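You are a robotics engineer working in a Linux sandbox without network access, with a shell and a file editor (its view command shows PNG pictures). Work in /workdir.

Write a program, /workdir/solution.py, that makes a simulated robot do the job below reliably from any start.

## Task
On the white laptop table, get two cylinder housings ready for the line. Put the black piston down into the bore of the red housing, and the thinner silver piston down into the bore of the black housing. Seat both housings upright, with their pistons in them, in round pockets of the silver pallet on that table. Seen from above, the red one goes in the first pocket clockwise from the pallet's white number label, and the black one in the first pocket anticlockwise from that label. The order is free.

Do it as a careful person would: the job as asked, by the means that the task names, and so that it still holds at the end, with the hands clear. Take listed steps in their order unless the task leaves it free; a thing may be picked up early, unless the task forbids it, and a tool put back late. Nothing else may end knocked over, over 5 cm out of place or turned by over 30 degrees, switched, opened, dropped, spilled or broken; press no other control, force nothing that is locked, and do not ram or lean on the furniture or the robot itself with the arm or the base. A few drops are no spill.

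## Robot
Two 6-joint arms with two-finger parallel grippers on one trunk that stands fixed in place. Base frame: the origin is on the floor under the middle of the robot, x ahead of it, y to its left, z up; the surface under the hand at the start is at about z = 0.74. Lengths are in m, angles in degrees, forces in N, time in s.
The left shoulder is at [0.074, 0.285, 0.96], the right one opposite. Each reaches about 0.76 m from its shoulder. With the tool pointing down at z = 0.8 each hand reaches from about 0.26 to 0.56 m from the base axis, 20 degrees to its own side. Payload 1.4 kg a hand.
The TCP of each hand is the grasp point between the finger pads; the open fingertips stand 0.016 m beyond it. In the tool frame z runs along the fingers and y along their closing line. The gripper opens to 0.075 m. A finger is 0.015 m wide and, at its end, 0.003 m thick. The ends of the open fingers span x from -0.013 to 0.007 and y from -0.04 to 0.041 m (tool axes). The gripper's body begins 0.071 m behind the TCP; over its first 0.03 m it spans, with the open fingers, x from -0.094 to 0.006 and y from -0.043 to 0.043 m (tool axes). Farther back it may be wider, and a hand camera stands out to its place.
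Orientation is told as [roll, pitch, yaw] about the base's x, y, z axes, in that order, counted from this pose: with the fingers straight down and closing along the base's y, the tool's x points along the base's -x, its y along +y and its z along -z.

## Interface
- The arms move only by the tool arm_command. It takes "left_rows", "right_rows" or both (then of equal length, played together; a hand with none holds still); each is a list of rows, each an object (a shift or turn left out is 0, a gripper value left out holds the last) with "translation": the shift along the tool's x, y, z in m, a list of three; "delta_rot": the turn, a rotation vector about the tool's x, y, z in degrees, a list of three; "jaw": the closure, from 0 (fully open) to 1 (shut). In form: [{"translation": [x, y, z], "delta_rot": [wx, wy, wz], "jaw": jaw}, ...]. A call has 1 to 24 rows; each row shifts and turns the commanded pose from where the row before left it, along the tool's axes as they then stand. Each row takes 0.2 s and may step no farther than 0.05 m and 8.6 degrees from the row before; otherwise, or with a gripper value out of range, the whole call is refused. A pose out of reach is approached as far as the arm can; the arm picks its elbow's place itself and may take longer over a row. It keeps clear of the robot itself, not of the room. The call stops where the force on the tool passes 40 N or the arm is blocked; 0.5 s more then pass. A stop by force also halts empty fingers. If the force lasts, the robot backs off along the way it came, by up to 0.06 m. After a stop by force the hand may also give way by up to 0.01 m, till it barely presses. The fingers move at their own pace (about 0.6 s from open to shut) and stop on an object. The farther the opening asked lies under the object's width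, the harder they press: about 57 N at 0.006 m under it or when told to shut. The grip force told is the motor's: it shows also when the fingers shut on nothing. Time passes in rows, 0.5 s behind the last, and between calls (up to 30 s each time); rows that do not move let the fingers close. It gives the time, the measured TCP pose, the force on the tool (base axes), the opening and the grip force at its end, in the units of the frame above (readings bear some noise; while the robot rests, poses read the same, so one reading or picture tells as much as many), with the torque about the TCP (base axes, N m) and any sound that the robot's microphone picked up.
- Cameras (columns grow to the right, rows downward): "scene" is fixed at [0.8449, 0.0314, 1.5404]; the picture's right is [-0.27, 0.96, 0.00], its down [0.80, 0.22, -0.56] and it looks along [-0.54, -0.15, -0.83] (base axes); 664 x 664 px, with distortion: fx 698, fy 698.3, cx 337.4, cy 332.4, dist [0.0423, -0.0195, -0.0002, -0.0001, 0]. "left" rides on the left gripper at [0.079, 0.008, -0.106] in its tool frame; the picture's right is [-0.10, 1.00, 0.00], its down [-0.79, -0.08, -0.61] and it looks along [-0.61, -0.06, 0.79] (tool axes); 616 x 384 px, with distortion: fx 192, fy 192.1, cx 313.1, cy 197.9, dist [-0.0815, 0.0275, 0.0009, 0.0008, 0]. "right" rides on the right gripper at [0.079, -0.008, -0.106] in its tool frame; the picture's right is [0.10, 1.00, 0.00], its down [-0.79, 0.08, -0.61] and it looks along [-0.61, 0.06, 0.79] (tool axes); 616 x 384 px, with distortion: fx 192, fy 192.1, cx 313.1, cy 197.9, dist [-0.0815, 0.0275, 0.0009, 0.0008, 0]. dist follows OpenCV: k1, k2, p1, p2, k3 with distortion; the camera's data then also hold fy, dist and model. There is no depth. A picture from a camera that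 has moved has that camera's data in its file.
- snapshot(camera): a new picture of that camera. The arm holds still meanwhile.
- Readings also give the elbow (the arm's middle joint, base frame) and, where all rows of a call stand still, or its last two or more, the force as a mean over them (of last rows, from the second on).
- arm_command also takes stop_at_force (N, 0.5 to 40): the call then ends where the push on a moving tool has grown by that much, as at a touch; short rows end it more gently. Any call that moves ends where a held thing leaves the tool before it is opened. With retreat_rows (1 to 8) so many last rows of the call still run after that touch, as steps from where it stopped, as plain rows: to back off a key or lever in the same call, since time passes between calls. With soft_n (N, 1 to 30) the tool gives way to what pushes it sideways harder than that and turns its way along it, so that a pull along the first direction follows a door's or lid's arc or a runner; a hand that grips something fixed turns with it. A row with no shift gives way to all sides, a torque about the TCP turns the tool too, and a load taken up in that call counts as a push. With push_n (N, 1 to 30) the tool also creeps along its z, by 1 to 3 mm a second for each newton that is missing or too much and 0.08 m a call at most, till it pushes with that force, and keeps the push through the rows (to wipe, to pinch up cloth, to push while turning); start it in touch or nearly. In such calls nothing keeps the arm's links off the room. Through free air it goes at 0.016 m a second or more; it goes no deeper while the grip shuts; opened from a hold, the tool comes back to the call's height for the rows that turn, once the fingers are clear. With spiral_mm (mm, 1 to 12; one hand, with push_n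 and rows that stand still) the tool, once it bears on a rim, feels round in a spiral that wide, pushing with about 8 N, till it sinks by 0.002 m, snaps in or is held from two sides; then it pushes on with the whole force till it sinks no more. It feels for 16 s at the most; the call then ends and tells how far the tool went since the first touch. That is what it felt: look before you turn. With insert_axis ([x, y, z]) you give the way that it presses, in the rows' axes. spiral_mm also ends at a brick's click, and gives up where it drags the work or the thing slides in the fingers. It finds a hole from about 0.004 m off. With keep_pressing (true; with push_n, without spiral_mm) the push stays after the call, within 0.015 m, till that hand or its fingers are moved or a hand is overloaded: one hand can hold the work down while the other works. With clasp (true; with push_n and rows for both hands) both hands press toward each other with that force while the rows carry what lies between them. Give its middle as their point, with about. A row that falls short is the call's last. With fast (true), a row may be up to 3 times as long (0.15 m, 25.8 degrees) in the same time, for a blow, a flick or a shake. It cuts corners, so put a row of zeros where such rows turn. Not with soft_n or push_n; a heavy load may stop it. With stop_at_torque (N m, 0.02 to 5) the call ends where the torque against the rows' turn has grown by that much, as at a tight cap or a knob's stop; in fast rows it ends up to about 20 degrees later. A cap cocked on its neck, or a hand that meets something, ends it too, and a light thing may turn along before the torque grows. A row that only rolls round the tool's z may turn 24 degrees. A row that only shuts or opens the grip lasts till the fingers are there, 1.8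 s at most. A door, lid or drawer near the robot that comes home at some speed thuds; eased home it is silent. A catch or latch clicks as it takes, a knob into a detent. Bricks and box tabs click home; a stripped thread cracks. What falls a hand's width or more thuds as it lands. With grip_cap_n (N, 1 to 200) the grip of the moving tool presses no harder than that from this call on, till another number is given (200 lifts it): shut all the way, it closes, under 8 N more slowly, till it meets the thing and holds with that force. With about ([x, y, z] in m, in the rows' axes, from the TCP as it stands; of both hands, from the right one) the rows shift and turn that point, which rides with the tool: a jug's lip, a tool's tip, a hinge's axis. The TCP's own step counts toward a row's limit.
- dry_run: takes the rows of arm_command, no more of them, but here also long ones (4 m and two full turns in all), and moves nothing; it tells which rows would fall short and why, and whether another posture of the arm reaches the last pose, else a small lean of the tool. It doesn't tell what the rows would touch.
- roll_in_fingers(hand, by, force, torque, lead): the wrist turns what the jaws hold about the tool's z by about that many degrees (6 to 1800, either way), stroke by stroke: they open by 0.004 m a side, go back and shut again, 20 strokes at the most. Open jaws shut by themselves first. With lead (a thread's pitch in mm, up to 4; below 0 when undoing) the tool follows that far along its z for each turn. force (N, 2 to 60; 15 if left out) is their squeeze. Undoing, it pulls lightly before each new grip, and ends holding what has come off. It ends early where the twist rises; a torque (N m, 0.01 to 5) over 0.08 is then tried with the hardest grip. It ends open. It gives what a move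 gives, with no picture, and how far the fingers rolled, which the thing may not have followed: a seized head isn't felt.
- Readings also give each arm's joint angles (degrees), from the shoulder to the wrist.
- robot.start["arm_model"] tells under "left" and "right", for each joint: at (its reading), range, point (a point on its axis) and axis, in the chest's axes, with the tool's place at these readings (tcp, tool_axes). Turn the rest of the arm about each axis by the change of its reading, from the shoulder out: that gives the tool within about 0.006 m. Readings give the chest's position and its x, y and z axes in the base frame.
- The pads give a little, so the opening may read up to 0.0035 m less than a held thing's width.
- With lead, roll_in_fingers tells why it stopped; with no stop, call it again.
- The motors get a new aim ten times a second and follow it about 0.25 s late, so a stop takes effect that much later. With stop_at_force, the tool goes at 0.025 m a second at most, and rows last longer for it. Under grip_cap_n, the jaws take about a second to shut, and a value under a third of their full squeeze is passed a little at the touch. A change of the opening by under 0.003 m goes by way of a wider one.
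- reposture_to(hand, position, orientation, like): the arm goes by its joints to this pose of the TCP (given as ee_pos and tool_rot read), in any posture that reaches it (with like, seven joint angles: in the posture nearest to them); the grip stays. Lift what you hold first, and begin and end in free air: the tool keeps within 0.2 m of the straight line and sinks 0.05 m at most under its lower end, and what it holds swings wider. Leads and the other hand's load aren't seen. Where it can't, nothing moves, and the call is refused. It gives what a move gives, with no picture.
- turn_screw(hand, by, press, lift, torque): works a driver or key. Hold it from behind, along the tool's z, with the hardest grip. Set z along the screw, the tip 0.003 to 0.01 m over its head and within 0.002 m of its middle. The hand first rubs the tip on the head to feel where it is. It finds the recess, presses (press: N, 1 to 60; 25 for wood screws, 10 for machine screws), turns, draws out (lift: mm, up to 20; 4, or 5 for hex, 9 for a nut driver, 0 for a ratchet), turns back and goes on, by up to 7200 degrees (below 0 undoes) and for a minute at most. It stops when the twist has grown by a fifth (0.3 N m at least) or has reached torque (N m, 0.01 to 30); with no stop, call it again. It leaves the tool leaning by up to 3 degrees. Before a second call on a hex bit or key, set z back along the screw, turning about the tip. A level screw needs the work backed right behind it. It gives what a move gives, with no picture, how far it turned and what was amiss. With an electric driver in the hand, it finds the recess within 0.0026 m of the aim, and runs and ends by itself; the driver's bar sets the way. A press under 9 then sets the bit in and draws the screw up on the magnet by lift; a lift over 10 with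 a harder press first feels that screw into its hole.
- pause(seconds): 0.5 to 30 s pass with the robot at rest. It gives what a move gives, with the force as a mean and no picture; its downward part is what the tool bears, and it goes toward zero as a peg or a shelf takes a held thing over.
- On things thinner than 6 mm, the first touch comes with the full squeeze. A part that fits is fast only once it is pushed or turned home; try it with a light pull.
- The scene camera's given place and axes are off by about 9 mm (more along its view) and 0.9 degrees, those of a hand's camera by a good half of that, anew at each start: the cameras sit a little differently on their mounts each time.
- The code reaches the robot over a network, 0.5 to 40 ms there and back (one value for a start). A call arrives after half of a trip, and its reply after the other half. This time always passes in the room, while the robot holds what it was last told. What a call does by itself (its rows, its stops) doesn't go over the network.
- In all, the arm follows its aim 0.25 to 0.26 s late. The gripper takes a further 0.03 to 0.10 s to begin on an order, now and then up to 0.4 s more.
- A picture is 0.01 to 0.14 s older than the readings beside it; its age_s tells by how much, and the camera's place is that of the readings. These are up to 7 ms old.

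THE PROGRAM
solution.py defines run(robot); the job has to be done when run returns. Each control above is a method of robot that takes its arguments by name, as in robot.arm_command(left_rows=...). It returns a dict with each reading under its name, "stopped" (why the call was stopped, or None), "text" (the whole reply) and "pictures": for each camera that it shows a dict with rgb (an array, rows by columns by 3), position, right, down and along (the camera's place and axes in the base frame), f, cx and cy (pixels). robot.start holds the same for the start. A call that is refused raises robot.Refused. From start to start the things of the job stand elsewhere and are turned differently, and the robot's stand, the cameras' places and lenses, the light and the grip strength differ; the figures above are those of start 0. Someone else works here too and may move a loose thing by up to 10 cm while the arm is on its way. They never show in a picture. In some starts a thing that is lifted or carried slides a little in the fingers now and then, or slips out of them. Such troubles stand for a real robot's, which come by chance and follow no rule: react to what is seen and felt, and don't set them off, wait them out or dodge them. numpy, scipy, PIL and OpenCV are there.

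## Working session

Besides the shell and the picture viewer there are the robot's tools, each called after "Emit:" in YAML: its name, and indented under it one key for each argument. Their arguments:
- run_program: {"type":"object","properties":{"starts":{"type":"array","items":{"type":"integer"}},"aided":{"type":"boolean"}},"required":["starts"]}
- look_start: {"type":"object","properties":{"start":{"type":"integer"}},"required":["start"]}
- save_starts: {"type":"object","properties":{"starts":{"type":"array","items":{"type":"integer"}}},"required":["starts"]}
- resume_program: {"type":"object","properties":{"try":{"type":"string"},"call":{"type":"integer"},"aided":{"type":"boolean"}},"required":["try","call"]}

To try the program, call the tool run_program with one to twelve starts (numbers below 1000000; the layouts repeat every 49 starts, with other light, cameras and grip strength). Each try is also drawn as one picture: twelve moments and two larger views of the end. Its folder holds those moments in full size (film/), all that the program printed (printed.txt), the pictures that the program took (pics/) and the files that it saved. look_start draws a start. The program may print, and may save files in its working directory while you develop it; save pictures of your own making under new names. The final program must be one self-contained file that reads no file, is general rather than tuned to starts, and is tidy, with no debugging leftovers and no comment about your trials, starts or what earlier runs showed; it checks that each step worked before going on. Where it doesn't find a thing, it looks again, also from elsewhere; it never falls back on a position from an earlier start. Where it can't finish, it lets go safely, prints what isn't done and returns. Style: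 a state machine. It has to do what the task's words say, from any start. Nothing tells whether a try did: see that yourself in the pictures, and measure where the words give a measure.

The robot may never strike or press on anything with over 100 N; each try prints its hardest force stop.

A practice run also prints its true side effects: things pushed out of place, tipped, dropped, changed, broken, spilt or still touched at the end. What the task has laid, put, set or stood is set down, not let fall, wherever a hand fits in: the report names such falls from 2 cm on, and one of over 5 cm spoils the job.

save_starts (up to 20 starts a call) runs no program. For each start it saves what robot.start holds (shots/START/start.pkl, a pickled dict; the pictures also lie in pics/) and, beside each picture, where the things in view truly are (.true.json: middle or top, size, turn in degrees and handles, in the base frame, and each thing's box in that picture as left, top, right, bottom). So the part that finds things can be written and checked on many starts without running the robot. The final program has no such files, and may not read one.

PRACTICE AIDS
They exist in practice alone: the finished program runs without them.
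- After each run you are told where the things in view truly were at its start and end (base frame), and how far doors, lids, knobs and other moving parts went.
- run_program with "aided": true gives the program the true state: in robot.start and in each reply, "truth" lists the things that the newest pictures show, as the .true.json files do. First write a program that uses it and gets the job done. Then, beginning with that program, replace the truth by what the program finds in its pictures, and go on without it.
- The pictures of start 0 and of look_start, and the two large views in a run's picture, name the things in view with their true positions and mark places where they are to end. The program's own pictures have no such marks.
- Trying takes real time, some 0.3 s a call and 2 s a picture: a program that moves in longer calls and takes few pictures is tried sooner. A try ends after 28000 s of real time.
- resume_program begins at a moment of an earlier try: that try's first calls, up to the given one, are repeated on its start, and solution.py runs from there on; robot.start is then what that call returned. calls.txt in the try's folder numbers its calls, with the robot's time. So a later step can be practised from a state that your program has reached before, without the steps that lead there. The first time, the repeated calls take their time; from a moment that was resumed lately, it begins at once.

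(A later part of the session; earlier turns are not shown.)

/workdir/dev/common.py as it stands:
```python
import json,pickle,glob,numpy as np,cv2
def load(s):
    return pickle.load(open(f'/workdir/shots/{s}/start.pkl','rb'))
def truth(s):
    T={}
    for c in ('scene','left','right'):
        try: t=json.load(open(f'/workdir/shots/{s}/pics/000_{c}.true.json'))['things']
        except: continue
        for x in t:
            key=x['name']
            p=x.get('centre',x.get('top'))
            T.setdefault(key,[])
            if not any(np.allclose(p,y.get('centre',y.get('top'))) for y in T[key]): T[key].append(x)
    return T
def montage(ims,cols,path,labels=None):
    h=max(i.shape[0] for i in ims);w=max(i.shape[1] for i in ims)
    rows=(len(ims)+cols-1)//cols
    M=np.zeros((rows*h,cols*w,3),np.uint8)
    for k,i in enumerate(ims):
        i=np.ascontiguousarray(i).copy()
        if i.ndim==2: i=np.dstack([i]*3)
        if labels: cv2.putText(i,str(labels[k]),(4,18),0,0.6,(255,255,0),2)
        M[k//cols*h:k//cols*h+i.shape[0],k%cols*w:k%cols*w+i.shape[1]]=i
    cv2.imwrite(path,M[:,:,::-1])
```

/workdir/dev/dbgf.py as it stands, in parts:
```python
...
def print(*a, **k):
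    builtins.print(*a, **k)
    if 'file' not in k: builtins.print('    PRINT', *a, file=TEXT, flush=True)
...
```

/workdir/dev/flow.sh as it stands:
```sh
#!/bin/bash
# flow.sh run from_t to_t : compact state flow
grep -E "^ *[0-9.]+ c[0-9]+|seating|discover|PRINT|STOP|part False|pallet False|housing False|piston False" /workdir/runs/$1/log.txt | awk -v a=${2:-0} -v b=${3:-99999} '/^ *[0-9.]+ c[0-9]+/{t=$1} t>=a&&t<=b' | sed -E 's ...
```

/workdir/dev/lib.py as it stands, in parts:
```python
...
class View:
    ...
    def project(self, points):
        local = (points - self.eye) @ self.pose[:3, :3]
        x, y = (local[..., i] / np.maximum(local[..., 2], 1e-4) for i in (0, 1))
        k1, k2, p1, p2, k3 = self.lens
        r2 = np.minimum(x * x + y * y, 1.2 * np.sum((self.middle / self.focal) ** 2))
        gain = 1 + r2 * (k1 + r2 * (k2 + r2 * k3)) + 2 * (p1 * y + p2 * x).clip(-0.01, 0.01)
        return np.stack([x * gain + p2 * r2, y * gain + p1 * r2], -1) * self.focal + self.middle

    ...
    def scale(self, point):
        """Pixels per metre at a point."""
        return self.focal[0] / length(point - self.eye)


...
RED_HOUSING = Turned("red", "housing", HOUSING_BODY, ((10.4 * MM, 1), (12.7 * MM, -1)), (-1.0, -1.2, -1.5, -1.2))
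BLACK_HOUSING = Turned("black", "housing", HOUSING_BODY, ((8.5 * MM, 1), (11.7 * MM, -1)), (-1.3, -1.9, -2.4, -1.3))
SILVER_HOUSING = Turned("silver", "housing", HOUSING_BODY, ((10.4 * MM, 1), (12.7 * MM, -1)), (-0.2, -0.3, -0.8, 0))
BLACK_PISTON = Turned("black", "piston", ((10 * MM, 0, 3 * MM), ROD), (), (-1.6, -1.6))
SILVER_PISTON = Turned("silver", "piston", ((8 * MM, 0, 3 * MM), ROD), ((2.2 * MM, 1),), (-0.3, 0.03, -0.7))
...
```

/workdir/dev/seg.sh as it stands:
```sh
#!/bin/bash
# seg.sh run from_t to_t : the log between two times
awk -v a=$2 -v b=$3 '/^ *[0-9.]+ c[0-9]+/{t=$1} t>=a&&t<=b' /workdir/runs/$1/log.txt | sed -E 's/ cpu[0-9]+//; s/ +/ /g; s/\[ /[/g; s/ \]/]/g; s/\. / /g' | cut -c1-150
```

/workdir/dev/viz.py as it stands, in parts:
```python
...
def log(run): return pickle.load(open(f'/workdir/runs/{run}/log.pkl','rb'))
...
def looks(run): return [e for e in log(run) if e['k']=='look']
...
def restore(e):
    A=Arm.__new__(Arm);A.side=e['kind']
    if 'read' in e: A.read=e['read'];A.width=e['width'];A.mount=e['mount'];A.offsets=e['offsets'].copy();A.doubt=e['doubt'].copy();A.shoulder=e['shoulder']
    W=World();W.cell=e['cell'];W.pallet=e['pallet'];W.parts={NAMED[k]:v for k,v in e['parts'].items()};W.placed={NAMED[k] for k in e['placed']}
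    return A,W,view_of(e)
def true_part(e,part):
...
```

```bash
cd /workdir/dev; ./flow.sh 024_start21 | cut -c1-5000; echo; ./flow.sh 024_start19 | cut -c1-5000
```

```text
0 survey None r|disc True [640.9 -250.9 740. ] 0|disc True [423.8 -241.3 740. ] 0|disc True [520.9 -360.4 740. ] 0|disc True [701.9 -182.7 740. ] 0|disc True [489.9 -265. 740. ] 0|8 choose None r|8 calibrate bh r|48 choose bh r|48 approach bh r|65 grip bh r|67 lift bh r|70 carry bh r|70 put_aside bh r|79 choose bh r|79 approach bh r|90 grip bh r|93 lift bh r|95 carry bh r|PRINT align: forced|102 recover bh r|PRINT the bh has slipped out|105 search bh r|disc True [485.9 12.4 781. ] 0|105 choose bh r|105 approach bh r|113 choose bh r|113 approach bh r|129 grip bh r|133 lift bh r|135 carry bh r|137 align bh r|139 land bh r|142 slide bh r|151 inspect bh r|seating 0.69 TRUE [1. 0. 12.] t0|153 choose bh r|153 approach rh r|169 grip rh r|172 lift rh r|175 carry rh r|181 align rh r|188 land rh r|189 slide rh r|196 inspect rh r|seating 0.56 TRUE [0. 1. 12.] t0|198 choose rh r|198 approach sp r|214 grip sp r|217 lift sp r|219 carry sp r|PRINT carry: forced|225 recover sp r|PRINT the sp has slipped out|227 search sp r|disc no|227 search sp r|disc no|236 search sp r|disc no|249 search sp r|disc no|265 search sp r|disc no|274 search sp r|disc no|284 search sp r|disc no|293 search sp r|disc no|300 search sp r|disc no|313 search sp r|disc no|325 search sp r|disc no|325 search sp r|disc no|342 search sp r|disc no|355 search sp r|disc no|372 search sp r|disc no|384 search sp r|disc no|398 search sp r|disc no|407 search sp r|disc no|413 search sp r|disc no|425 search sp r|disc no|436 search sp r|disc no|436 search sp r|disc no|451 search sp r|disc no|462 search sp r|disc no|476 give_up sp r|476 choose sp r|476 approach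 bp r|493 grip bp r|496 lift bp r|498 carry bp r|504 align bp r|512 land bp r|513 slide bp r|521 inspect bp r|seating 0.63 TRUE [-1. 0. 12.] t0|523 choose bp r|523 inspect bh r|seating 0.66 TRUE [1. 0. 12.] t0|526 choose bh r|526 finish None r|PRINT Not done: the sp is not in its place.|

0 survey None r|disc True [582.5 -217. 740. ] 0|disc True [647.7 -255.1 740. ] 0|disc True [578.5 -367.3 740. ] 0|disc True [703.5 -103.1 740. ] 0|disc True [558.3 -312.2 740. ] 0|7 choose None r|7 calibrate bh r|47 choose bh r|47 approach bh r|61 grip bh r|64 lift bh r|66 carry bh r|66 put_aside bh r|75 choose bh r|75 approach bh r|88 grip bh r|91 lift bh r|93 carry bh r|STOP/SOUND stopped in row 1 (right hand): the held thing left the tool; the commanded pose is now the measurone [] [-6.4, -0.9, -0.1]|PRINT carry: stopped in row 1 (right hand): the held thing left the tool; the commanded pose is now the measurone|95 recover bh r|PRINT the bh has slipped out|97 search bh r|disc True [515.3 -263.5 740. ] 0|97 choose bh r|97 approach bh r|113 grip bh r|117 lift bh r|119 carry bh r|124 align bh r|128 land bh r|130 slide bh r|137 inspect bh r|seating 0.66 TRUE [1. 0. 12.] t0|138 choose bh r|138 approach rh r|153 grip rh r|PRINT lift: forced|161 recover rh r|PRINT the rh has slipped out|165 search rh r|disc True [594.6 -216.3 740. ] 0|165 choose rh r|165 approach rh r|176 grip rh r|178 lift rh r|181 carry rh r|184 align rh r|189 land rh r|190 slide rh r|197 inspect rh r|seating 0.67 TRUE [0. 1. 12.] t0|199 choose rh r|199 approach sp r|213 grip sp r|216 lift sp r|218 carry sp r|224 align sp r|227 land sp r|229 slide sp r|236 inspect sp r|seating 0.59 TRUE [0. -1. 12.] t0|238 choose sp r|238 approach bp r|251 grip bp r|254 lift bp r|256 carry bp r|PRINT align: forced|262 recover bp r|PRINT the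 bp has slipped out|265 search bp r|disc no|265 search bp r|disc True [380.1 26.4 795.4] 117|274 choose bp r|311 calibrate bp l|327 choose bp l|327 examine bp l|361 choose bp l|361 approach bp l|406 grip bp l|413 examine bp l|417 choose bp l|417 approach bp l|459 grip bp l|465 examine bp l|470 choose bp l|470 approach bp l|518 grip bp l|525 examine bp l|535 choose bp l|535 approach bp l|580 grip bp l|587 examine bp l|part False |597 search bp l|disc no|607 search bp l|disc no|629 search bp l|disc no|637 search bp l|disc no|647 search bp l|disc True [342.7 18.3 740. ] 0|654 choose bp l|669 approach bp r|part False |682 search bp r|disc no|686 search bp r|disc no|695 search bp r|disc no|704 search bp r|disc no|704 search bp r|disc no|714 search bp r|disc no|726 search bp r|disc no|741 search bp r|disc no|751 search bp r|disc no|763 search bp r|disc no|771 search bp r|disc no|779 search bp r|disc no|789 search bp r|disc no|799 search bp r|disc no|799 search bp r|disc no|809 search bp r|disc no|822 search bp r|disc no|837 give_up bp r|837 choose bp r|837 inspect sp r|seating 0.61 TRUE [0. 0. 12.] t0|848 choose sp r|848 inspect rh r|seating 0.69 TRUE [0. 1. 12.] t0|851 choose rh r|851 finish None r|PRINT Not done: the bp is not in its place.|
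```

```bash
cd /workdir/dev; ./seg.sh 024_start21 225 345 | grep -E "look|search sil.*floor|c1" | head -70; ./seg.sh 024_start19 262 420 | head -70;  ./seg.sh 024_start19 587 700 | head -60
```

```text
 225.6 c141 recover silver piston r w0.2 q[19 33 98 18 -1 -1.]
 227.8 c144 search silver piston r w0.2 q[18 33 98 18 -1 -1.]
 look 32 right
 search silver piston floor 0.740 merit 0.54 sup 0.48 [706.9 -182.9 744.2] 1
 227.8 c145 search silver piston r w0.2 q[18 33 98 18 -1 -1.]
 look 33 right
 search silver piston floor 0.740 merit 0.54 sup 0.34 [524.4 8.7 739.1] 1
 236.5 c147 search silver piston r w0.2 q[19 44 71 52 -1 -1.]
 look 34 scene
 search silver piston floor 0.781 merit 0.53 sup 0.34 [416.9 141.9 781.7] 1
 249.8 c150 search silver piston r w0.2 q[-30 -25 95 70 0 -0.]
 look 35 right
 search silver piston floor 0.740 merit 0.62 sup 0.31 [506.5 -368.6 745.8] 104
 265.0 c152 search silver piston r w0.2 q[9 36 85 51 -1 -0.]
 look 36 right
 search silver piston floor 0.740 merit 0.55 sup 0.29 [502.2 -359.2 749.3] 103
 274.1 c154 search silver piston r w0.2 q[1 29 96 50 33 75.]
 look 37 right
 search silver piston floor 0.740 merit 0.58 sup 0.26 [538.7 54.9 739.2] 0
 284.7 c156 search silver piston r w0.2 q[16 53 60 39 -1 -1.]
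 look 38 right
 search silver piston floor 0.740 merit 0.57 sup 0.35 [347.1 131.9 746.] 89
 293.1 c158 search silver piston r w0.2 q[41 22 106 43 -1 -0.]
 look 39 right
 search silver piston floor 0.740 merit 0.67 sup 0.32 [616.9 50.3 737.9] 1
 search silver piston floor 0.781 merit 0.56 sup 0.21 [425.3 67.8 780.1] 1
 300.4 c160 search silver piston r w0.2 q[44 49 65 48 22 47.]
 look 40 right
 313.0 c163 search silver piston r w0.2 q[-3 59 63 10 -1 -1.]
 look 41 right
 325.4 c166 search silver piston r w0.2 q[-7 26 121 79 -26 -98.]
 look 42 right
 325.4 c167 search silver piston r w0.2 q[-7 26 121 79 -26 -98.]
 look 43 right
 search silver piston floor 0.781 merit 0.77 sup 0.44 [515.5 22.5 790.2] 96
 342.5 c170 search silver piston r w0.2 q[19 31 94 30 -1 -1.]
 look 44 scene
 search silver piston floor 0.781 merit 0.52 sup 0.33 [416.8 141.9 781.6] 1
 262.6 c178 recover black piston r w1.1 q[33 43 76 35 -2 1.]
 anchored None
 PRINT the black piston has slipped out
 anchored None
 265.2 c181 search black piston r w1.1 q[33 41 73 39 -2 1.]
 look 42 right
 search black piston floor 0.781 merit 0.80 sup 0.42 [379.5 36.3 782.7] 23
 discover black piston False False False
 265.2 c182 search black piston r w1.1 q[33 41 73 39 -2 1.]
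 look 43 right
 search black piston floor 0.740 merit 0.59 sup 0.45 [457.2 136.6 752.1] 112
 search black piston floor 0.781 merit 1.03 sup 0.76 [380.3 29.4 788.5] 117
 discover black piston True [380.1 26.4 795.4] 117
 274.1 c184 choose black piston r w1.1 q[33 42 61 59 -2 1.]
 311.7 c186 calibrate black piston l w74.8 q[30 -25 95 70 0 -0.]
 look 44 left
 mount True [83.3 6.3 -108.7]
 search_pallet 0.69 [437 11.1 784.7] 35
 correct sup 0.69 ev 172 dev [-8.3 19.3 -3.7 1 1.7 -0.8] offs [0.7 -0.2 0.8 1.4 0.4 1.4 0.9 7.7]
 look 45 left
 search_pallet 0.70 [429.4 30 783.2] 34
 correct sup 0.70 ev 155 dev [-0.7 0.4 -2.2 -0.3 0.7 -0.5] offs [0.7 0 0.8 1.5 1.2 1.6 3 10.]
 look 46 left
 search_pallet 0.71 [428.3 32 780.6] 34
 correct sup 0.71 ev 153 dev [0.4 -1.6 0.4 0.2 -0.7 0.] offs [0.2 0.1 0.4 1.3 0.6 1.1 2.5 11.9]
 327.3 c195 choose black piston l w74.8 q[-36 53 59 56 -1 -19.]
 327.3 c195 examine black piston l w74.8 q[-36 53 59 56 -1 -19.]
 look 47 left
 correct sup 0.67 ev 143 dev [-1.3 -0 0.9] offs [-0.2 0.3 0.2 1.8 0.9 0.5 3.7 14.6]
 pallet True moved [-1.9 -0.5 0.3]
 fit black piston x1 merit 0.99 sup 0.65 seen 1.00 ev 25 z 789.8 tilt 114.8
 fit black piston x1 merit 0.47 sup 0.27 seen 1.00 ev 4 z 778.9 tilt 3.0
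 fit black piston x48 merit 1.01 sup 0.67 seen 1.00 ev 26 z 789.3 tilt 114.7
 part True moved [-4.8 0.2 -0.7] tilt 115
 laptop moved [8.1 -13.1 0.3]
 361.6 c197 choose black piston l w74.8 q[-34 21 111 23 26 45.]
 361.6 c197 approach black piston l w74.8 q[-34 21 111 23 26 45.]
 grasp cost 20.1 lean -129 skew -2 far [-71.4 36.7 40.3] at [375.4 26.6 794.7] tilt 115
 look 48 left
 correct sup 0.68 ev 113 dev [-1.1 0.2 -0.2] offs [-0.1 0.4 0.3 1.3 0.6 0.7 3.5 14.]
 pallet True moved [-1 0.3 -0.6]
 fit black piston x1 merit 0.94 sup 0.65 seen 0.70 ev 19 z 792.0 tilt 114.8
 fit black piston x1 merit 0.62 sup 0.37 seen 0.67 ev 5 z 784.8 tilt 2.6
 fit black piston x48 merit 0.96 sup 0.68 seen 0.71 ev 20 z 789.9 tilt 113.3
 part True moved [-1.6 0.5 -0.] tilt 115
 look 49 left
 correct sup 0.69 ev 105 dev [0 -0.1 0.] offs [-0.1 0.4 0.3 1.3 0.6 0.7 3.3 13.5]
 pallet True moved [1 1.7 0.1]
 fit black piston x1 merit 1.05 sup 0.70 seen 0.98 ev 29 z 790.6 tilt 114.9
 part True moved [1.4 1.1 0.] tilt 115
 look 50 left
 correct sup 0.63 ev 96 dev [-0.2 0.3 0.1] offs [-0.1 0.3 0.4 1.4 0.6 0.7 3.4 13.5]
 pallet True moved [-2.1 -1.5 -0.1]
 fit black piston x1 merit 1.04 sup 0.67 seen 0.88 ev 25 z 790.1 tilt 113.9
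 part True moved [-2 -1.9 -0.4] tilt 114
 406.3 c207 grip black piston l w24.0 q[-48 59 60 70 -8 32.]
 grasp error (tool) [-1.1 1.1 -1.3]
 413.6 c214 examine black piston l w23.7 q[-51 39 88 64 -7 29.]
 look 51 left
 correct sup 0.66 ev 139 dev [-1 -0 0.9] offs [-0.2 0.3 0.1 1.8 0.9 0.4 3.8 14.9]
 pallet True moved [2.1 -0.3 0.7]
 fit black piston x1 merit 0.97 sup 0.64 seen 1.00 ev 24 z 790.0 tilt 113.8
 fit black piston x1 merit 0.48 sup 0.30 seen 1.00 ev 6 z 783.0 tilt 2.2
 fit black piston x48 merit 0.98 sup 0.65 seen 1.00 ev 25 z 789.6 tilt 113.8
 part True moved [3.2 1.3 -0.] tilt 114
 laptop moved [0.6 -2 0.]
 417.3 c216 choose black piston l w23.7 q[-32 18 116 18 31 47.]
 417.3 c216 approach black piston l w23.7 q[-32 18 116 18 31 47.]
 grasp cost 21.7 lean -128 skew -1 far [-9.9 9.6 57.1] at [376.5 27.6 794.4] tilt 114
 look 52 left
 587.1 c270 examine black piston l w24.2 q[-17 28 118 24 39 -108.]
 look 63 left
 correct sup 0.57 ev 109 dev [-0.8 0 1.] offs [-0.2 0.3 0.1 1.9 0.9 0.4 3.9 15.]
 pallet True moved [-0.7 -0.7 0.2]
 fit black piston x1 merit 0.01 sup 0.10 seen 1.00 ev -5 z 796.3 tilt 115.8
 fit black piston x1 merit 0.16 sup 0.08 seen 1.00 ev -7 z 780.5 tilt 0.8
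 fit black piston x48 merit 0.34 sup 0.21 seen 1.00 ev 1 z 791.2 tilt 111.8
 part False moved [-0.7 -1 0.] tilt 117
 597.9 c273 search black piston l w24.2 q[-26 25 112 27 48 70.]
 look 64 scene
 discover black piston False False False
 607.1 c276 search black piston l w24.2 q[30 -25 95 69 1 0.]
 look 65 left
 search black piston floor 0.764 merit 0.70 sup 0.50 [487.7 -401.1 771.5] 86
 discover black piston False False False
 629.1 c280 search black piston l w24.2 q[-50 60 60 7 -2 -1.]
 look 66 left
 search black piston floor 0.740 merit 0.54 sup 0.32 [513.6 -390.5 746.4] 31
 discover black piston False False False
 637.8 c282 search black piston l w24.2 q[-48 55 53 22 18 45.]
 look 67 left
 discover black piston False False False
 647.5 c284 search black piston l w24.2 q[-36 50 63 20 -1 -1.]
 short by 9 [0 -1 -0.2 0.2 -0 0.3]
 look 68 left
 search black piston floor 0.740 merit 0.98 sup 0.65 [342.5 18.1 739.5] 2
 discover black piston True [342.7 18.3 740.] 0
 654.6 c286 choose black piston l w24.2 q[-50 48 67 49 -1 -2.]
 669.2 c288 approach black piston r w1.1 q[-30 -25 95 70 0 0.]
 grasp cost 2.7 lean 50 skew 0 far [0 0 60.] at [342.7 18.3 740.] tilt 0
 look 69 right
 fit black piston x1 merit 0.61 sup 0.41 seen 1.00 ev 11 z 737.8 tilt 1.1
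 fit black piston x1 merit 0.61 sup 0.41 seen 1.00 ev 11 z 737.8 tilt 1.1
 fit black piston x48 merit 0.56 sup 0.35 seen 1.00 ev 8 z 740.0 tilt 2.5
 part True moved [-1.4 2.9 0.] tilt 0
 look 70 right
 fit black piston x1 merit 0.21 sup 0.15 seen 1.00 ev -3 z 738.2 tilt 0.8
 part False moved [0 0 0.] tilt 0
 682.9 c296 search black piston r w24.0 q[49 17 136 -22 6 7.]
 look 71 right
 discover black piston False False False
 686.4 c298 search black piston r w24.0 q[33 47 62 49 -1 1.]
 look 72 right
 search black piston floor 0.740 merit 0.52 sup 0.40 [865 -155.7 749.5] 104
 discover black piston False False False
 695.3 c300 search black piston r w24.0 q[-3 51 63 23 -2 1.]
 look 73 right
 discover black piston False False False
```

```bash
cd /workdir/dev; cat > v3.py <<'E'
# v3.py run:look:part[:half] ... zoom on where a part truly is (plain picture)
from viz import *
import sys
ims=[];lab=[]
for a in sys.argv[1:]:
    run,n,*w=a.split(':');L=looks(run);e=L[int(n)];A,W,v=restore(e)
    part={'r':RED_HOUSING,'b':BLACK_HOUSING,'s':SILVER_HOUSING,'bp':BLACK_PISTON,'sp':SILVER_PISTON}[w[0]]
    t=None
    for k in sorted(range(len(L)),key=lambda k:abs(k-int(n))):
        t=true_part(L[k],part)
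        if t: break
    c=np.array(t['centre']);uv=v.project(c);half=(float(w[1]) if len(w)>1 else .06)*v.scale(c)
    z=300/(2*half);lo=uv-half
    im=cv2.warpAffine(v.rgb,np.float32([[z,0,-lo[0]*z],[0,z,-lo[1]*z]]),(300,300),flags=cv2.INTER_CUBIC).clip(0,255)
    im=(255*(im/255)**.7).astype(np.uint8)
    ims.append(im[::-1,::-1].copy());lab.append(a[9:]+' '+e['state'][:4]+(' seen' if k==int(n) else ''))
    print(a,np.round(c*1000),k)
montage(ims,4,'/tmp/a.png',lab)
E
python v3.py 024_start21:{32,33,34,36,42,43}:sp 024_start19:{47,50,68,69,70,71}:bp
```

```text
024_start21:32:sp [ 383. -227.  746.] 32
024_start21:33:sp [ 383. -227.  746.] 33
024_start21:34:sp [ 383. -227.  746.] 34
024_start21:36:sp [ 383. -227.  746.] 36
024_start21:42:sp [ 383. -227.  746.] 42
024_start21:43:sp [ 383. -227.  746.] 43
024_start19:47:bp [378.  26. 786.] 47
024_start19:50:bp [378.  26. 786.] 50
024_start19:68:bp [344.  11. 752.] 68
024_start19:69:bp [344.  11. 752.] 69
024_start19:70:bp [344.  11. 752.] 70
024_start19:71:bp [344.  11. 752.] 71
```

View /tmp/a.png

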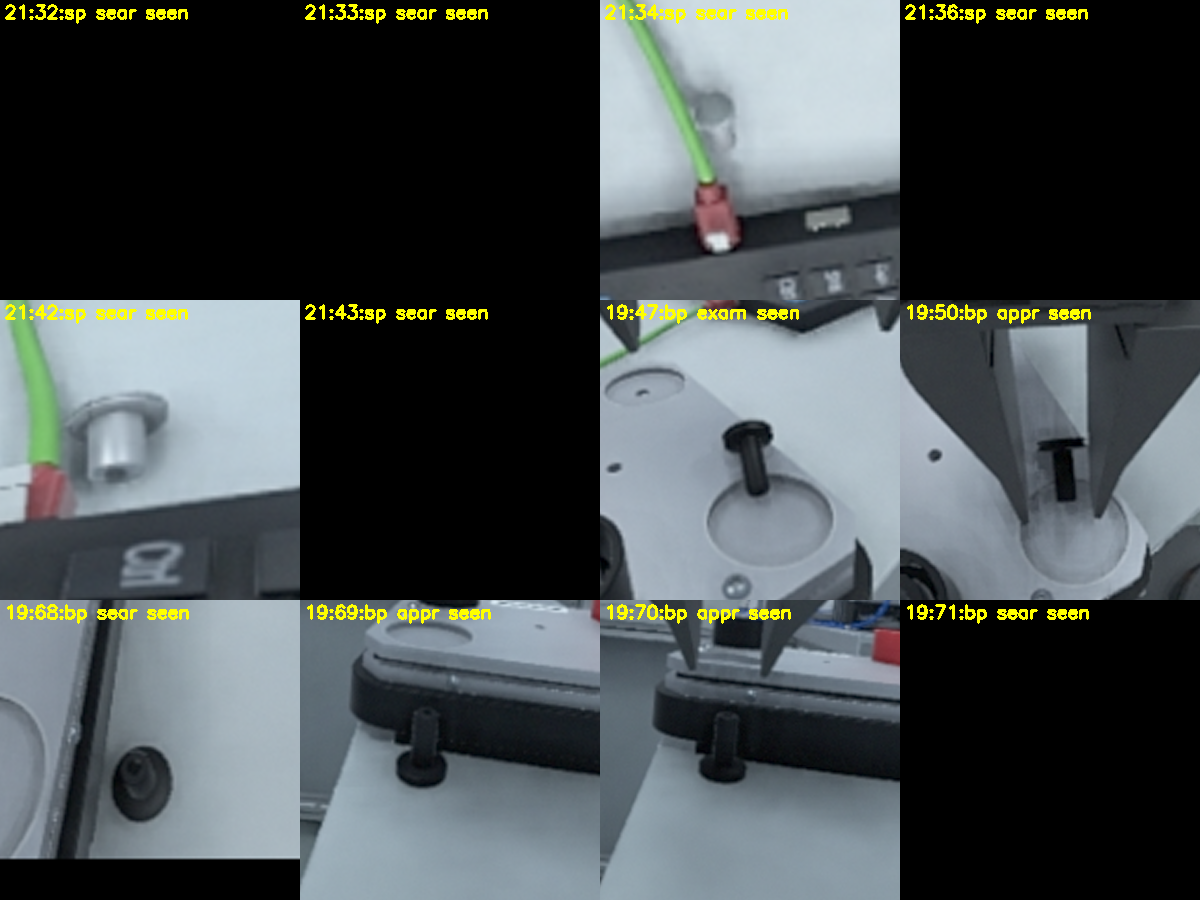

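```bash
cd /workdir/dev; grep -l "held thing left" ../runs/*/log.txt | wc -l; ls -d ../runs/*/ | wc -l; grep -c "slipped out" ../runs/0{1[0-9],2[0-3]}_*/log.txt 2>/dev/null | grep -v ":0"; sed -n '/c207 grip/,/c214/p' ../runs/024_start19/log.txt; grep -nE "^ *(20[5-9]|21[0-4]) " ../runs/024_start19/calls.txt | cut -c1-260; cat src/40_arm.py | sed -n 1,140p
```

```text
3
106
 406.3 c207 grip black piston l w24.0 q[-48.  59.  60.  70.  -8.  32.] cpu258
    grasp error (tool) [-1.1  1.1 -1.3]
 413.6 c214 examine black piston l w23.7 q[-51.  39.  88.  64.  -7.  29.] cpu258
205:205 404.9 s arm_command
206:206 404.9 s snapshot
207:207 406.3 s arm_command
208:208 407.0 s arm_command
209:209 408.1 s arm_command
210:210 408.9 s arm_command
211:211 409.6 s arm_command
212:212 410.8 s arm_command
213:213 411.9 s arm_command
214:214 413.6 s arm_command
# ---------------------------------------------------------------- one arm

FULL_OPEN = 0.075
GRIP_FORCE = 30
ROW_SHIFT, ROW_TURN, ROWS_A_CALL = 0.04, 8 * DEG, 24
STICTION = np.array([0.22, 0.7, 0.6, 0.4, 0.3, 0.25]) * DEG     # how far a joint trails its aim
OFFSET_DRIFT, DRIFT_SPAN = 1 * DEG, 50 * DEG                    # how much the offsets change, over how far a move
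MOST_DROOP, MOST_SHORTFALL = 1.5 * DEG, 25 * MM                 # of a joint and of the tool, with nothing in the way
SWING, WRIST_YAW, ROLL = 0, 4, 5


class Interrupted(Exception):
    """A move ended early: the arm met something, fell short or lost what it held."""


class Arm:
    """Moves one arm and keeps an estimate of how its true pose differs from the readings.

    `offsets` holds what is to be added to the six joint readings and to the x and y of the shoulder, `doubt` their
    covariance. They change with the posture, so away from the last picture they fall back to their usual values.
    """

    def __init__(self, robot, side):
        self.robot, self.side = robot, side
        self.shoulder = np.array([*robot.start["arm_model"][side]["point"][0][:2], SHOULDER_Z])
        self.take(robot.start)
        self.aim, self.droop = self.read.copy(), np.zeros(6)
        self.mount = inverse(tool_pose(self.shoulder, self.read)) @ camera_pose(robot.start["pictures"][side])
        self.offsets = np.zeros(8)
        self.doubt = np.diag([3 * DEG] * 6 + [0.015] * 2) ** 2
        self.usual_offsets, self.usual_doubt = self.offsets, self.doubt
        self.calibrated = False
        self.last_seen_at = self.read
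        self.stopped_at = []

    def take(self, reply):
        roll, pitch, yaw = np.radians(reply[self.side + "_tool_rot"])
        rotation = turn(yaw * Z) @ turn(pitch * Y) @ turn(roll * X) @ TOOL_DOWN
        self.read = solve_joints(self.shoulder, frame(reply[self.side + "_ee_pos"], rotation), stretch=True)
        self.width, self.told_joints = reply[self.side + "_width"], list(reply[self.side + "_joint angles"])

    @property
    def base(self):
        return self.shoulder + [*self.offsets[6:], 0]

    @property
    def joints(self):
        return self.read + self.offsets[:6]

    @property
    def tool(self):
        return tool_pose(self.base, self.joints)

    def posture(self, tool):
        """Joint angles for a pose of the tool, or for the nearest that the stretched arm reaches."""
        joints = solve_joints(self.base, tool, stretch=True)
        return np.clip(joints - self.offsets[:6], JOINT_LOW, JOINT_HIGH) + self.offsets[:6]

    def call(self, control, **arguments):
        try:
            reply = control(**arguments)
        except self.robot.Refused as refusal:
            raise Interrupted(str(refusal)) from refusal
        self.take(reply)
        if reply["stopped"] or "out of reach" in reply["text"]:
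            self.aim = self.read
            self.stopped_at.append(self.joints)
            raise Interrupted(reply["stopped"] or "out of reach")

    def play(self, rows, **options):
        self.call(self.robot.arm_command, **{self.side + "_rows": rows}, **options)

    def anchor(self):
        """Command the tool's present pose outright. Rows count from the commanded pose, which a stop leaves unknown."""
        aim = np.clip(self.read + self.droop, JOINT_LOW, JOINT_HIGH)
        pose = tool_pose(self.shoulder, aim)
        angles = Rotation.from_matrix(pose[:3, :3] @ TOOL_DOWN.T).as_euler("xyz", degrees=True)
        self.call(self.robot.reposture_to, hand=self.side, position=pose[:3, 3].tolist(), orientation=angles.tolist(),
                  like=self.told_joints)
        self.aim = aim

    def command(self, aims):
        """Play joint aims, one a row."""
        for first in range(0, len(aims), ROWS_A_CALL):
            batch = aims[first:first + ROWS_A_CALL]
            poses = [tool_pose(self.shoulder, aim) for aim in [self.aim, *batch]]
            steps = [inverse(before) @ after for before, after in zip(poses, poses[1:])]
            self.play([{"translation": step[:3, 3].tolist(), "delta_rot": (turn_of(step[:3, :3]) / DEG).tolist()} for step in steps])
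            self.aim = batch[-1]

    def rows_to(self, start, end, pace):
        """Joint aims on the straight line between two postures, in steps that a row may take."""
        for count in itertools.count(1):
            aims = np.linspace(start, end, count + 1)
            origins, axes = link_frames(self.shoulder, aims)[-1]
            cosines = (np.sum(axes[1:] * axes[:-1], (1, 2)) - 1) / 2
            if length(np.diff(origins, axis=0)).max() <= pace * ROW_SHIFT and cosines.min() >= np.cos(pace * ROW_TURN):
                return list(aims[1:])

    def travel(self, postures, pace, frozen=(), in_air=True):
        """Go through true postures, aiming past each by what the joints' friction holds back.

        In free air, what is missing at the end tells how far the joints droop there.
        """
        aims, start = [self.aim], self.joints
        for before, posture in zip([start, *postures], postures):
            aim = posture - self.offsets[:6] + self.droop + STICTION * np.tanh((posture - before) / (0.15 * DEG))
            aim[list(frozen)] = (self.read + self.droop)[list(frozen)]
            aims += self.rows_to(aims[-1], aim, pace)
        self.command(aims[1:])
        if in_air:
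            if length((tool_pose(self.base, postures[-1]) - self.tool)[:3, 3]) > MOST_SHORTFALL:
                self.stopped_at.append(self.joints)
                raise Interrupted("something holds the arm back")
            moved = np.abs(postures[-1] - start) > 0.5 * DEG
            self.droop = (self.droop + 0.6 * moved * (postures[-1] - self.joints)).clip(-MOST_DROOP, MOST_DROOP)

    def move(self, tool, pace=0.3, in_air=True):
        """Take the tool to a pose nearby on a straight line."""
        start = self.tool
        shares = np.linspace(0, 1, int(length((tool - start)[:3, 3]) / 0.015) + 2)[1:]
        self.travel([self.posture(between(start, tool, share)) for share in shares], pace, in_air=in_air)

    def home_in(self, tool, tolerance):
        """Move to a pose nearby, and once or twice again if the tool comes to rest off it."""
        for _ in range(3):
            if length(tool[:3, 3] - self.tool[:3, 3]) > tolerance:
                self.move(tool, 0.25)

    def rise(self, height):
        self.move(shifted(self.tool, height * Z), in_air=False)

    def nudge(self, point, goal, direction):
        """Bring a point of the tool frame level with a goal along one direction, by shaking a single joint."""
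        at_rest = self.read + self.droop
        for _ in range(4):
            place = carry(self.tool, point)
            error = (goal - place) @ direction
            if abs(error) < 0.4 * MM:
                break
```

```bash
cd /workdir/dev; grep "held thing left" ../runs/*/log.txt | cut -c1-170; ls ../runs | cut -d_ -f1 | sort | uniq -c | tr '\n' ' '; sed -n 140,207p src/40_arm.py; cat dbg.py | head -90
```

```text
../runs/017_start36/log.txt:    STOP/SOUND stopped in row 2 (right hand): the held thing left the tool; the commanded pose is now the measured one [] [0.5, 0.8, 0.7]
../runs/018_start47/log.txt:    STOP/SOUND stopped in row 1 (right hand): the held thing left the tool; the commanded pose is now the measured one [] [0.5, 1.6, 0.3]
../runs/024_start19/log.txt:    STOP/SOUND stopped in row 1 (right hand): the held thing left the tool; the commanded pose is now the measured one [] [-6.4, -0.9, -0.1]
../runs/024_start19/log.txt:    PRINT carry: stopped in row 1 (right hand): the held thing left the tool; the commanded pose is now the measured one
      1 002       1 005       1 006       4 007       3 008       2 009       2 010       4 011       4 012       3 013       6 014       1 015       2 016       8 017       8 018       2 019      12 020      12 021       6 022      12 023      12 024                 break
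            joint = WRIST_YAW if abs(error) < 4 * MM else SWING
            step = error / (jacobian(self.base, self.joints, place)[:3, joint] @ direction)
            at_rest[joint] = self.read[joint] + self.droop[joint] + step
            swings = np.sign(step) * STICTION[joint] * np.array([3, -2.6, 2.3, -1.9, 1.6, -1.2, 0])
            self.command(list(at_rest + np.outer(swings, np.eye(6)[joint])))

    def set_opening(self, opening):
        """Ease the joints' strain, so that nothing jerks, then move the fingers and wait for them."""
        self.command(self.rows_to(self.aim, self.read + self.droop, 0.5))
        row = {"jaw": float(np.clip(1 - opening / FULL_OPEN, 0, 1))}
        for _ in range(5):
            before = self.width
            self.play([row], grip_cap_n=GRIP_FORCE)
            if abs(self.width - opening) < 1.5 * MM or abs(self.width - before) < 0.4 * MM:
                break

    def keep_calibration(self):
        self.usual_offsets, self.usual_doubt = self.offsets, self.doubt + np.diag([OFFSET_DRIFT] * 6 + [0, 0]) ** 2
        self.calibrated = True

    def look(self):
        picture = self.robot.snapshot(camera=self.side)["pictures"][self.side]
        moved = length((self.read - self.last_seen_at) * [1, 1, 1, 1, 1, 0.5]) + 2 * DEG
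        if self.calibrated:
            kept = np.exp(-0.5 * (moved / DRIFT_SPAN) ** 2)
            self.offsets = kept * self.offsets + (1 - kept) * self.usual_offsets
            self.doubt = kept ** 2 * self.doubt + (1 - kept ** 2) * self.usual_doubt
        else:
            self.doubt = self.doubt + np.diag([OFFSET_DRIFT * moved / DRIFT_SPAN] * 6 + [0, 0]) ** 2
        self.last_seen_at = self.read
        view = View(picture, self.tool @ self.mount)
        Fingers(self.width).hide(view, self.tool)
        return view

    def would_show(self, points, opening):
        """Whether points of the tool frame would be in the hand's picture, with the fingers at this opening."""
        view = View(self.robot.start["pictures"][self.side], self.mount)
        Fingers(opening).hide(view, frame())
        return view.shows(view.project(points), 12)

    def correct(self, view, fit, truth, known, noise):
        """Improve the offsets by a fit whose true pose is known in some components of its twist.

        The view is moved with the arm, and the fit's pose is returned as it then stands.
        """
        seen = inverse(view.pose) @ fit.pose
        slopes = np.c_[jacobian(self.base, self.joints, fit.pose[:3, 3]), np.eye(6, 2)][known]
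        spread = slopes @ self.doubt @ slopes.T + (fit.covariance + np.diag(noise) ** 2)[np.ix_(known, known)]
        gain = self.doubt @ slopes.T @ np.linalg.inv(spread)
        self.offsets = self.offsets + gain @ twist_between(fit.pose, truth)[known]
        self.doubt = self.doubt - gain @ slopes @ self.doubt
        view.pose = self.tool @ self.mount
        return view.pose @ seen

    def find_mount(self, view):
        """Place the camera on the hand from where it sees the open fingers; whether they were clear."""
        fingers, bare = Fingers(self.width), copy.copy(view)
        bare.pose, bare.hidden = self.mount, 0 * view.hidden
        shifts = grid(span(0.016, MM), span(0.016, MM), span(0.012, 3 * MM)) @ self.mount[:3, :3].T
        guess, _ = best_shift(bare, fingers, frame(), shifts)
        fit = fit_outline(bare, fingers, guess, [0.01] * 3 + [0.3 * DEG] * 3, reach=3)
        if fit.support < 0.55:
            return False
        self.mount = inverse(fit.pose) @ self.mount
        view.pose, view.hidden = self.tool @ self.mount, bare.hidden
        fingers.hide(view, self.tool)
        return True
# ---- debugging tail
import pickle, time
np.set_printoptions(precision=1, suppress=True, linewidth=200)
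LOG, TEXT, CUR = [], open('log.txt', 'w'), dict(t=0, truth=None, job=None, state='')
def say(*a): print(*a, file=TEXT, flush=True)
import builtins
def print(*a, **k):
    builtins.print(*a, **k)
    if 'file' not in k: builtins.print('    PRINT', *a, file=TEXT, flush=True)
def truth_of(p):
    ts = CUR['truth'] or []
    get = lambda n: [t for t in ts if t['name'].startswith(n)]
    c = get({'black housing': 'small-bore housing', 'black piston': 'large piston', 'silver piston': 'small piston'}.get(str(p), 'large-bore housing'))
    k = get('fourth pocket' if p in (RED_HOUSING, BLACK_PISTON) else 'second pocket')
    if not c or not k: return ''
    t = min(c, key=lambda t: length(np.subtract(t['centre'], k[0]['top'])))
    return f"TRUE {(np.subtract(t['centre'], k[0]['top']) / MM).round()} t{t['tilt']}"
def keep(view, kind, **more):
    J = CUR['job']
    LOG.append(dict(k='look', n=sum(e['k'] == 'look' for e in LOG), kind=kind, state=CUR['state'], part=str(J.part), rgb=view.rgb.astype(np.uint8), t=CUR['t'],
                    view={k: x for k, x in vars(view).items() if k not in ('rgb', 'light', 'smoothed')}, parts={str(p): x for p, x in J.world.parts.items()},
                    pallet=J.world.pallet, cell=J.world.cell, hold=J.hold, truth=CUR['truth'], placed=[str(p) for p in J.world.placed], **more))
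    say('    look', LOG[-1]['n'], kind)
class Spy:
    def __init__(s, robot): s.r = robot; s.start = robot.start; s.Refused = robot.Refused; s.calls = 0
    def __getattr__(s, name):
        def call(**k):
            r = getattr(s.r, name)(**k); s.calls += 1
            CUR['t'] = r.get('time_s', CUR['t']); CUR['truth'] = r.get('truth', CUR['truth']); CUR['reply'] = r
            if name == 'reposture_to' and CUR['state'] != 'survey': say('    anchored', r['stopped'])
            if name == 'arm_command':
                side = 'left' if 'left_rows' in k else 'right'
                LOG.append(dict(k='cmd', call=s.calls, state=CUR['state'], rows=len(k[side + '_rows']), t=CUR['t'], f=r[side + '_contact_force'], pos=r[side + '_ee_pos'], w=r[side + '_width']))
                if r['stopped'] or 'out of reach' in r['text'] or 'sound' in r['text']: say('    STOP/SOUND', r['stopped'], [l for l in r['text'].split('\n') if 'reach' in l or 'sound' in l], r[side + '_contact_force'])
            return r
        return call
def wrap(cls, name, after=None, before=None):
    f = getattr(cls, name)
    def g(self, *a, **k):
        b = before and before(self, *a, **k)
        r = f(self, *a, **k)
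        if after: after(r, b, self, *a, **k)
        return r
    g.__name__ = name; setattr(cls, name, g)
wrap(Arm, 'look', lambda v, b, A: keep(v, A.side, read=A.read, width=A.width, mount=A.mount, offsets=A.offsets, tool=A.tool, doubt=A.doubt.copy(), shoulder=A.shoulder))
wrap(Job, 'scene_view', lambda v, b, J: keep(v, 'scene'))
def state_before(J, name):
    if name == 'land': say(f'    finger height {finger_height(J.hold)/MM:.1f}')
    CUR['state'] = name; say(f"{CUR['t']:6.1f} c{J.robot.calls} {name} {J.part} {J.arm.side[0]} w{J.arm.width/MM:.1f} q{(J.arm.read/DEG).round()} cpu{time.process_time():.0f}")
    if name == 'approach':
        T = J.grasp.tool(J.part, J.world.parts[J.part]); ax = J.world.parts[J.part][:3, 2]
        say(f'    grasp cost {J.grasp.cost:.1f} lean {lean_of(ax@T[:3,:3])/DEG:.0f} skew {np.arcsin(ax@T[:3,1])/DEG:.0f} far {(J.grasp.stops[0]-J.grasp.stops[2])[:3,3]/MM} at {J.world.parts[J.part][:3,3]/MM} tilt {tilt_of(J.world.parts[J.part])/DEG:.0f}')
    if name == 'grip': say('    grasp error (tool)', (J.arm.tool[:3, 3] - J.grasp.tool(J.part, J.world.parts[J.part])[:3, 3]) @ J.arm.tool[:3, :3] / MM)
    if name == 'land': say(f'    slide cost {J.step.cost:.1f} tilt {J.step.tilt/DEG:.0f} off', off(J), 'droop', J.arm.droop / DEG)
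def off(J):
    u = heading(J.step.plane); return np.array([u, np.cross(Z, u), Z]) @ ((J.arm.tool @ J.hold)[:3, 3] - J.planner.entry(J.part)) / MM
for n in 'survey choose calibrate find_pallet search examine approach grip lift carry align land slide inspect put_aside recover give_up finish'.split():
    wrap(Job, n, before=functools.partial(state_before, name=n))
wrap(Job, 'press', lambda r, b, J, *a: say('    pressed to', off(J), CUR['reply'][J.arm.side + '_contact_force']))
def travelled(r, b, A, postures, pace, frozen=(), in_air=True):
    e = length((tool_pose(A.base, postures[-1]) - A.tool)[:3, 3]) / MM
    LOG.append(dict(k='travel', state=CUR['state'], in_air=in_air, short=e, res=postures[-1] - A.joints, q=A.read, droop=A.droop))
    if in_air and e > 8: say(f'    short by {e:.0f}', (postures[-1] - A.joints) / DEG)
wrap(Arm, 'travel', travelled)
wrap(Arm, 'nudge', None, lambda A, *a: say('    before nudge', off(CUR['job'])))
wrap(Arm, 'find_mount', lambda r, b, A, v: say('    mount', r, A.mount[:3, 3] / MM))
wrap(Arm, 'correct', lambda r, b, A, v, fit, truth, known, noise: say(f'    correct sup {fit.support:.2f} ev {fit.evidence:.0f} dev', (twist_between(fit.pose, truth) * np.r_[[1e3] * 3, [57.3] * 3])[known], 'offs', A.offsets * np.r_[[57.3] * 6, 1e3, 1e3]))
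wrap(Observer, 'pallet', lambda r, b, O, *a: say('    pallet', r, 'moved', (twist_between(b, O.world.pallet) * np.r_[[1e3] * 3, [57.3] * 3])[[0, 1, 5]]), lambda O, *a: O.world.pallet)
wrap(Observer, 'part', lambda r, b, O, v, p, *a, **k: say('    part', r, 'moved', (O.world.parts[p][:3, 3] - b[:3, 3]) / MM, f'tilt {tilt_of(O.world.parts[p])/DEG:.0f}'), lambda O, v, p, *a, **k: O.world.parts[p])
wrap(Observer, 'hold', lambda r, b, O, v, p, h: say('    hold', r[:3, 3] / MM, f'lean {lean_of(r[:3,2])/DEG:.1f} change', (r[:3, 3] - h[:3, 3]) / MM, f'{(lean_of(r[:3,2])-lean_of(h[:3,2]))/DEG:.1f}', 'KEPT' if r is h else '', f'est {((O.arm.tool@r@frame(.5*p.height*Z))[:3,3]-O.world.seat(O.world.housing_for.get(p,p))[:3,3])/MM} t{tilt_of(O.arm.tool@r)/DEG:.0f}' if CUR['state'] == 'align' else '', truth_of(p) if CUR['state'] == 'align' else ''))
wrap(Observer, 'seating', lambda r, b, O, v, p: say(f'    seating {r[0]:.2f}', truth_of(p)))
wrap(Observer, 'housing', lambda r, b, O, v, p, *a: say('    housing', r, (O.world.parts[p][:3, 3] - O.world.seat(p)[:3, 3]) / MM, f'tilt {tilt_of(O.world.parts[p])/DEG:.1f}'))
wrap(Observer, 'piston_seated', lambda r, b, O, v, p: say('    piston', r, CUR['shift'], truth_of(p)))
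def spy_fn(name, after):
    f = globals()[name]
    def g(*a, **k):
        r = f(*a, **k); after(r, *a, **k); return r
    globals()[name] = g
spy_fn('best_shift', lambda r, v, sh, g, s: isinstance(sh, RodEnd) and CUR.update(shift=((r[0][:3, 3] - g[:3, 3]) / MM, round(float(r[1]), 1))))
spy_fn('fit_part', lambda r, v, p, g, *a, **k: CUR['state'] not in ('survey', 'search') and say(f'      fit {p} x{len(g)}', r and f'merit {r.merit:.2f} sup {r.support:.2f} seen {r.seen:.2f} ev {r.evidence:.0f} z {r.pose[2,3]/MM:.1f} tilt {tilt_of(r.pose)/DEG:.1f}'))
spy_fn('search_part', lambda r, v, p, c, h, fl, *a: r and r.merit > .5 and say(f'      search {p} floor {fl:.3f} merit {r.merit:.2f} sup {r.support:.2f}', r.pose[:3, 3] / MM, round(tilt_of(r.pose) / DEG)))
wrap(Observer, 'laptop', lambda r, b, O, v: say('    laptop moved', (twist_between(b, O.world.cell) * np.r_[[1e3] * 3, [57.3] * 3])[[0, 1, 5]]), lambda O, v: O.world.cell)
spy_fn('discover', lambda r, v, W, p, *a: say('    discover', p, r, r and W.parts[p][:3, 3] / MM, r and round(tilt_of(W.parts[p]) / DEG)))
spy_fn('search_pallet', lambda r, *a: say(f'    search_pallet {r.support:.2f}', r.pose[:3, 3] / MM, round(bearing(r.pose[:3, 0]) / DEG)))
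def run(robot):
    J = CUR['job'] = Job(Spy(robot))
    try: J.run()
    except Exception:
        import traceback; say(traceback.format_exc()); raise
    finally: pickle.dump(LOG, open('log.pkl', 'wb'))
```

```bash
cd /workdir/dev; python - <<'E'
from viz import *
L=log('024_start19')
for e in L:
    if e['k']=='cmd' and e['state']=='grip' and e['t']>400: print(e['call'],e['t'],e['rows'],np.round(np.array(e['pos'])*1000,1),e['w'],e['f'])
E
for r in 017_start36 018_start47; do grep -B3 -A3 "held thing left" ../runs/$r/log.txt | cut -c1-140; done
```

```text
208 407.0 1 [375.6  26.5 802.6] 0.024 [1.8, -2.1, -0.4]
209 408.1 1 [375.5  26.4 802.4] 0.0167 [0.6, 0.2, 1.0]
210 408.9 1 [375.5  26.4 802.4] 0.0167 [0.8, -0.7, 0.3]
211 409.6 1 [375.7  26.8 802.4] 0.0167 [-2.7, 0.7, 0.0]
212 410.8 1 [376.3  27.1 802.2] 0.0237 [-2.7, 1.7, 0.2]
213 411.9 3 [371.4  46.2 820.2] 0.0237 [7.8, -9.1, -1.4]
214 413.6 6 [304.5  64.7 841.1] 0.0237 [-0.9, 2.8, -0.2]
227 460.2 1 [375.6  28.1 801.8] 0.0241 [7.1, -7.8, 0.4]
228 461.3 1 [375.2  28.3 801.3] 0.0168 [2.4, -1.9, 1.0]
229 462.0 1 [375.2  28.3 801.3] 0.0168 [3.0, -2.8, -0.3]
230 462.7 1 [375.   29.  801.3] 0.0168 [-3.0, 2.4, 0.0]
231 463.6 1 [374.5  29.6 801.7] 0.0238 [-2.2, 2.3, 1.1]
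232 464.7 3 [369.6  50.3 819.5] 0.0238 [7.1, -8.2, -2.4]
233 465.9 3 [363.4  40.5 856.4] 0.0238 [1.8, -1.5, -2.0]
247 519.2 1 [375.5  33.2 801.1] 0.0237 [0.0, -0.1, -1.1]
248 520.7 1 [374.9  33.  802.1] 0.0003 [-0.6, -0.3, -0.4]
249 521.5 1 [375.   33.  802.2] 0.0003 [0.3, 0.0, 0.0]
250 522.4 1 [375.   33.  802.3] 0.024 [-0.2, 0.6, -0.6]
251 523.5 3 [372.1  61.9 809.2] 0.024 [3.8, -1.9, -2.1]
252 525.4 7 [378.3 132.6 855.7] 0.024 [-0.4, -0.4, -2.5]
265 581.8 1 [372.9  32.  798.3] 0.0241 [-2.0, 1.1, 0.2]
266 583.3 1 [375.2  30.6 800.1] 0.0002 [-1.5, 0.3, 1.6]
267 584.0 1 [375.3  30.3 800.3] 0.0002 [-1.3, 1.8, 0.5]
268 584.9 1 [376.2  29.9 801. ] 0.0242 [-0.8, 0.6, 0.4]
269 585.8 2 [373.7  45.  822.5] 0.0242 [4.2, -2.2, -2.3]
270 587.1 4 [380.2  61.8 850.6] 0.0242 [-2.8, -1.5, -2.6]
    grasp error (tool) [ 2.3 -0.7  0.4]
    STOP/SOUND stopped in row 1 (right hand): the force on the tool passed its limit at 40 N (the readings are from after the stop); the com
  63.3 c21 recover black housing r w39.2 q[ 10.  40. 100.  36.  -0.  -1.] cpu47
    STOP/SOUND stopped in row 2 (right hand): the held thing left the tool; the commanded pose is now the measured one [] [0.5, 0.8, 0.7]
  64.3 c22 recover black housing r w39.8 q[ 10.  40. 100.  35.  -0.  -1.] cpu47
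  66.3 c24 choose black housing r w39.7 q[10. 38. 98. 40. -0. -1.] cpu47
  66.3 c24 approach black housing r w39.7 q[10. 38. 98. 40. -0. -1.] cpu49
    part None moved [0. 0. 0.] tilt 0
 305.4 c149 grip silver piston r w24.2 q[ -4.  64.  64.  67.  25. -19.] cpu139
    grasp error (tool) [-0.2 -1.  -1.6]
    STOP/SOUND stopped in row 1 (right hand): the held thing left the tool; the commanded pose is now the measured one [] [0.5, 1.6, 0.3]
 307.9 c151 recover silver piston r w0.0 q[ -4.  64.  63.  67.  25. -19.] cpu139
 315.1 c157 choose silver piston r w23.9 q[  5.  63.  58.  55.  31. -29.] cpu139
 315.1 c157 examine silver piston r w23.9 q[  5.  63.  58.  55.  31. -29.] cpu145
```

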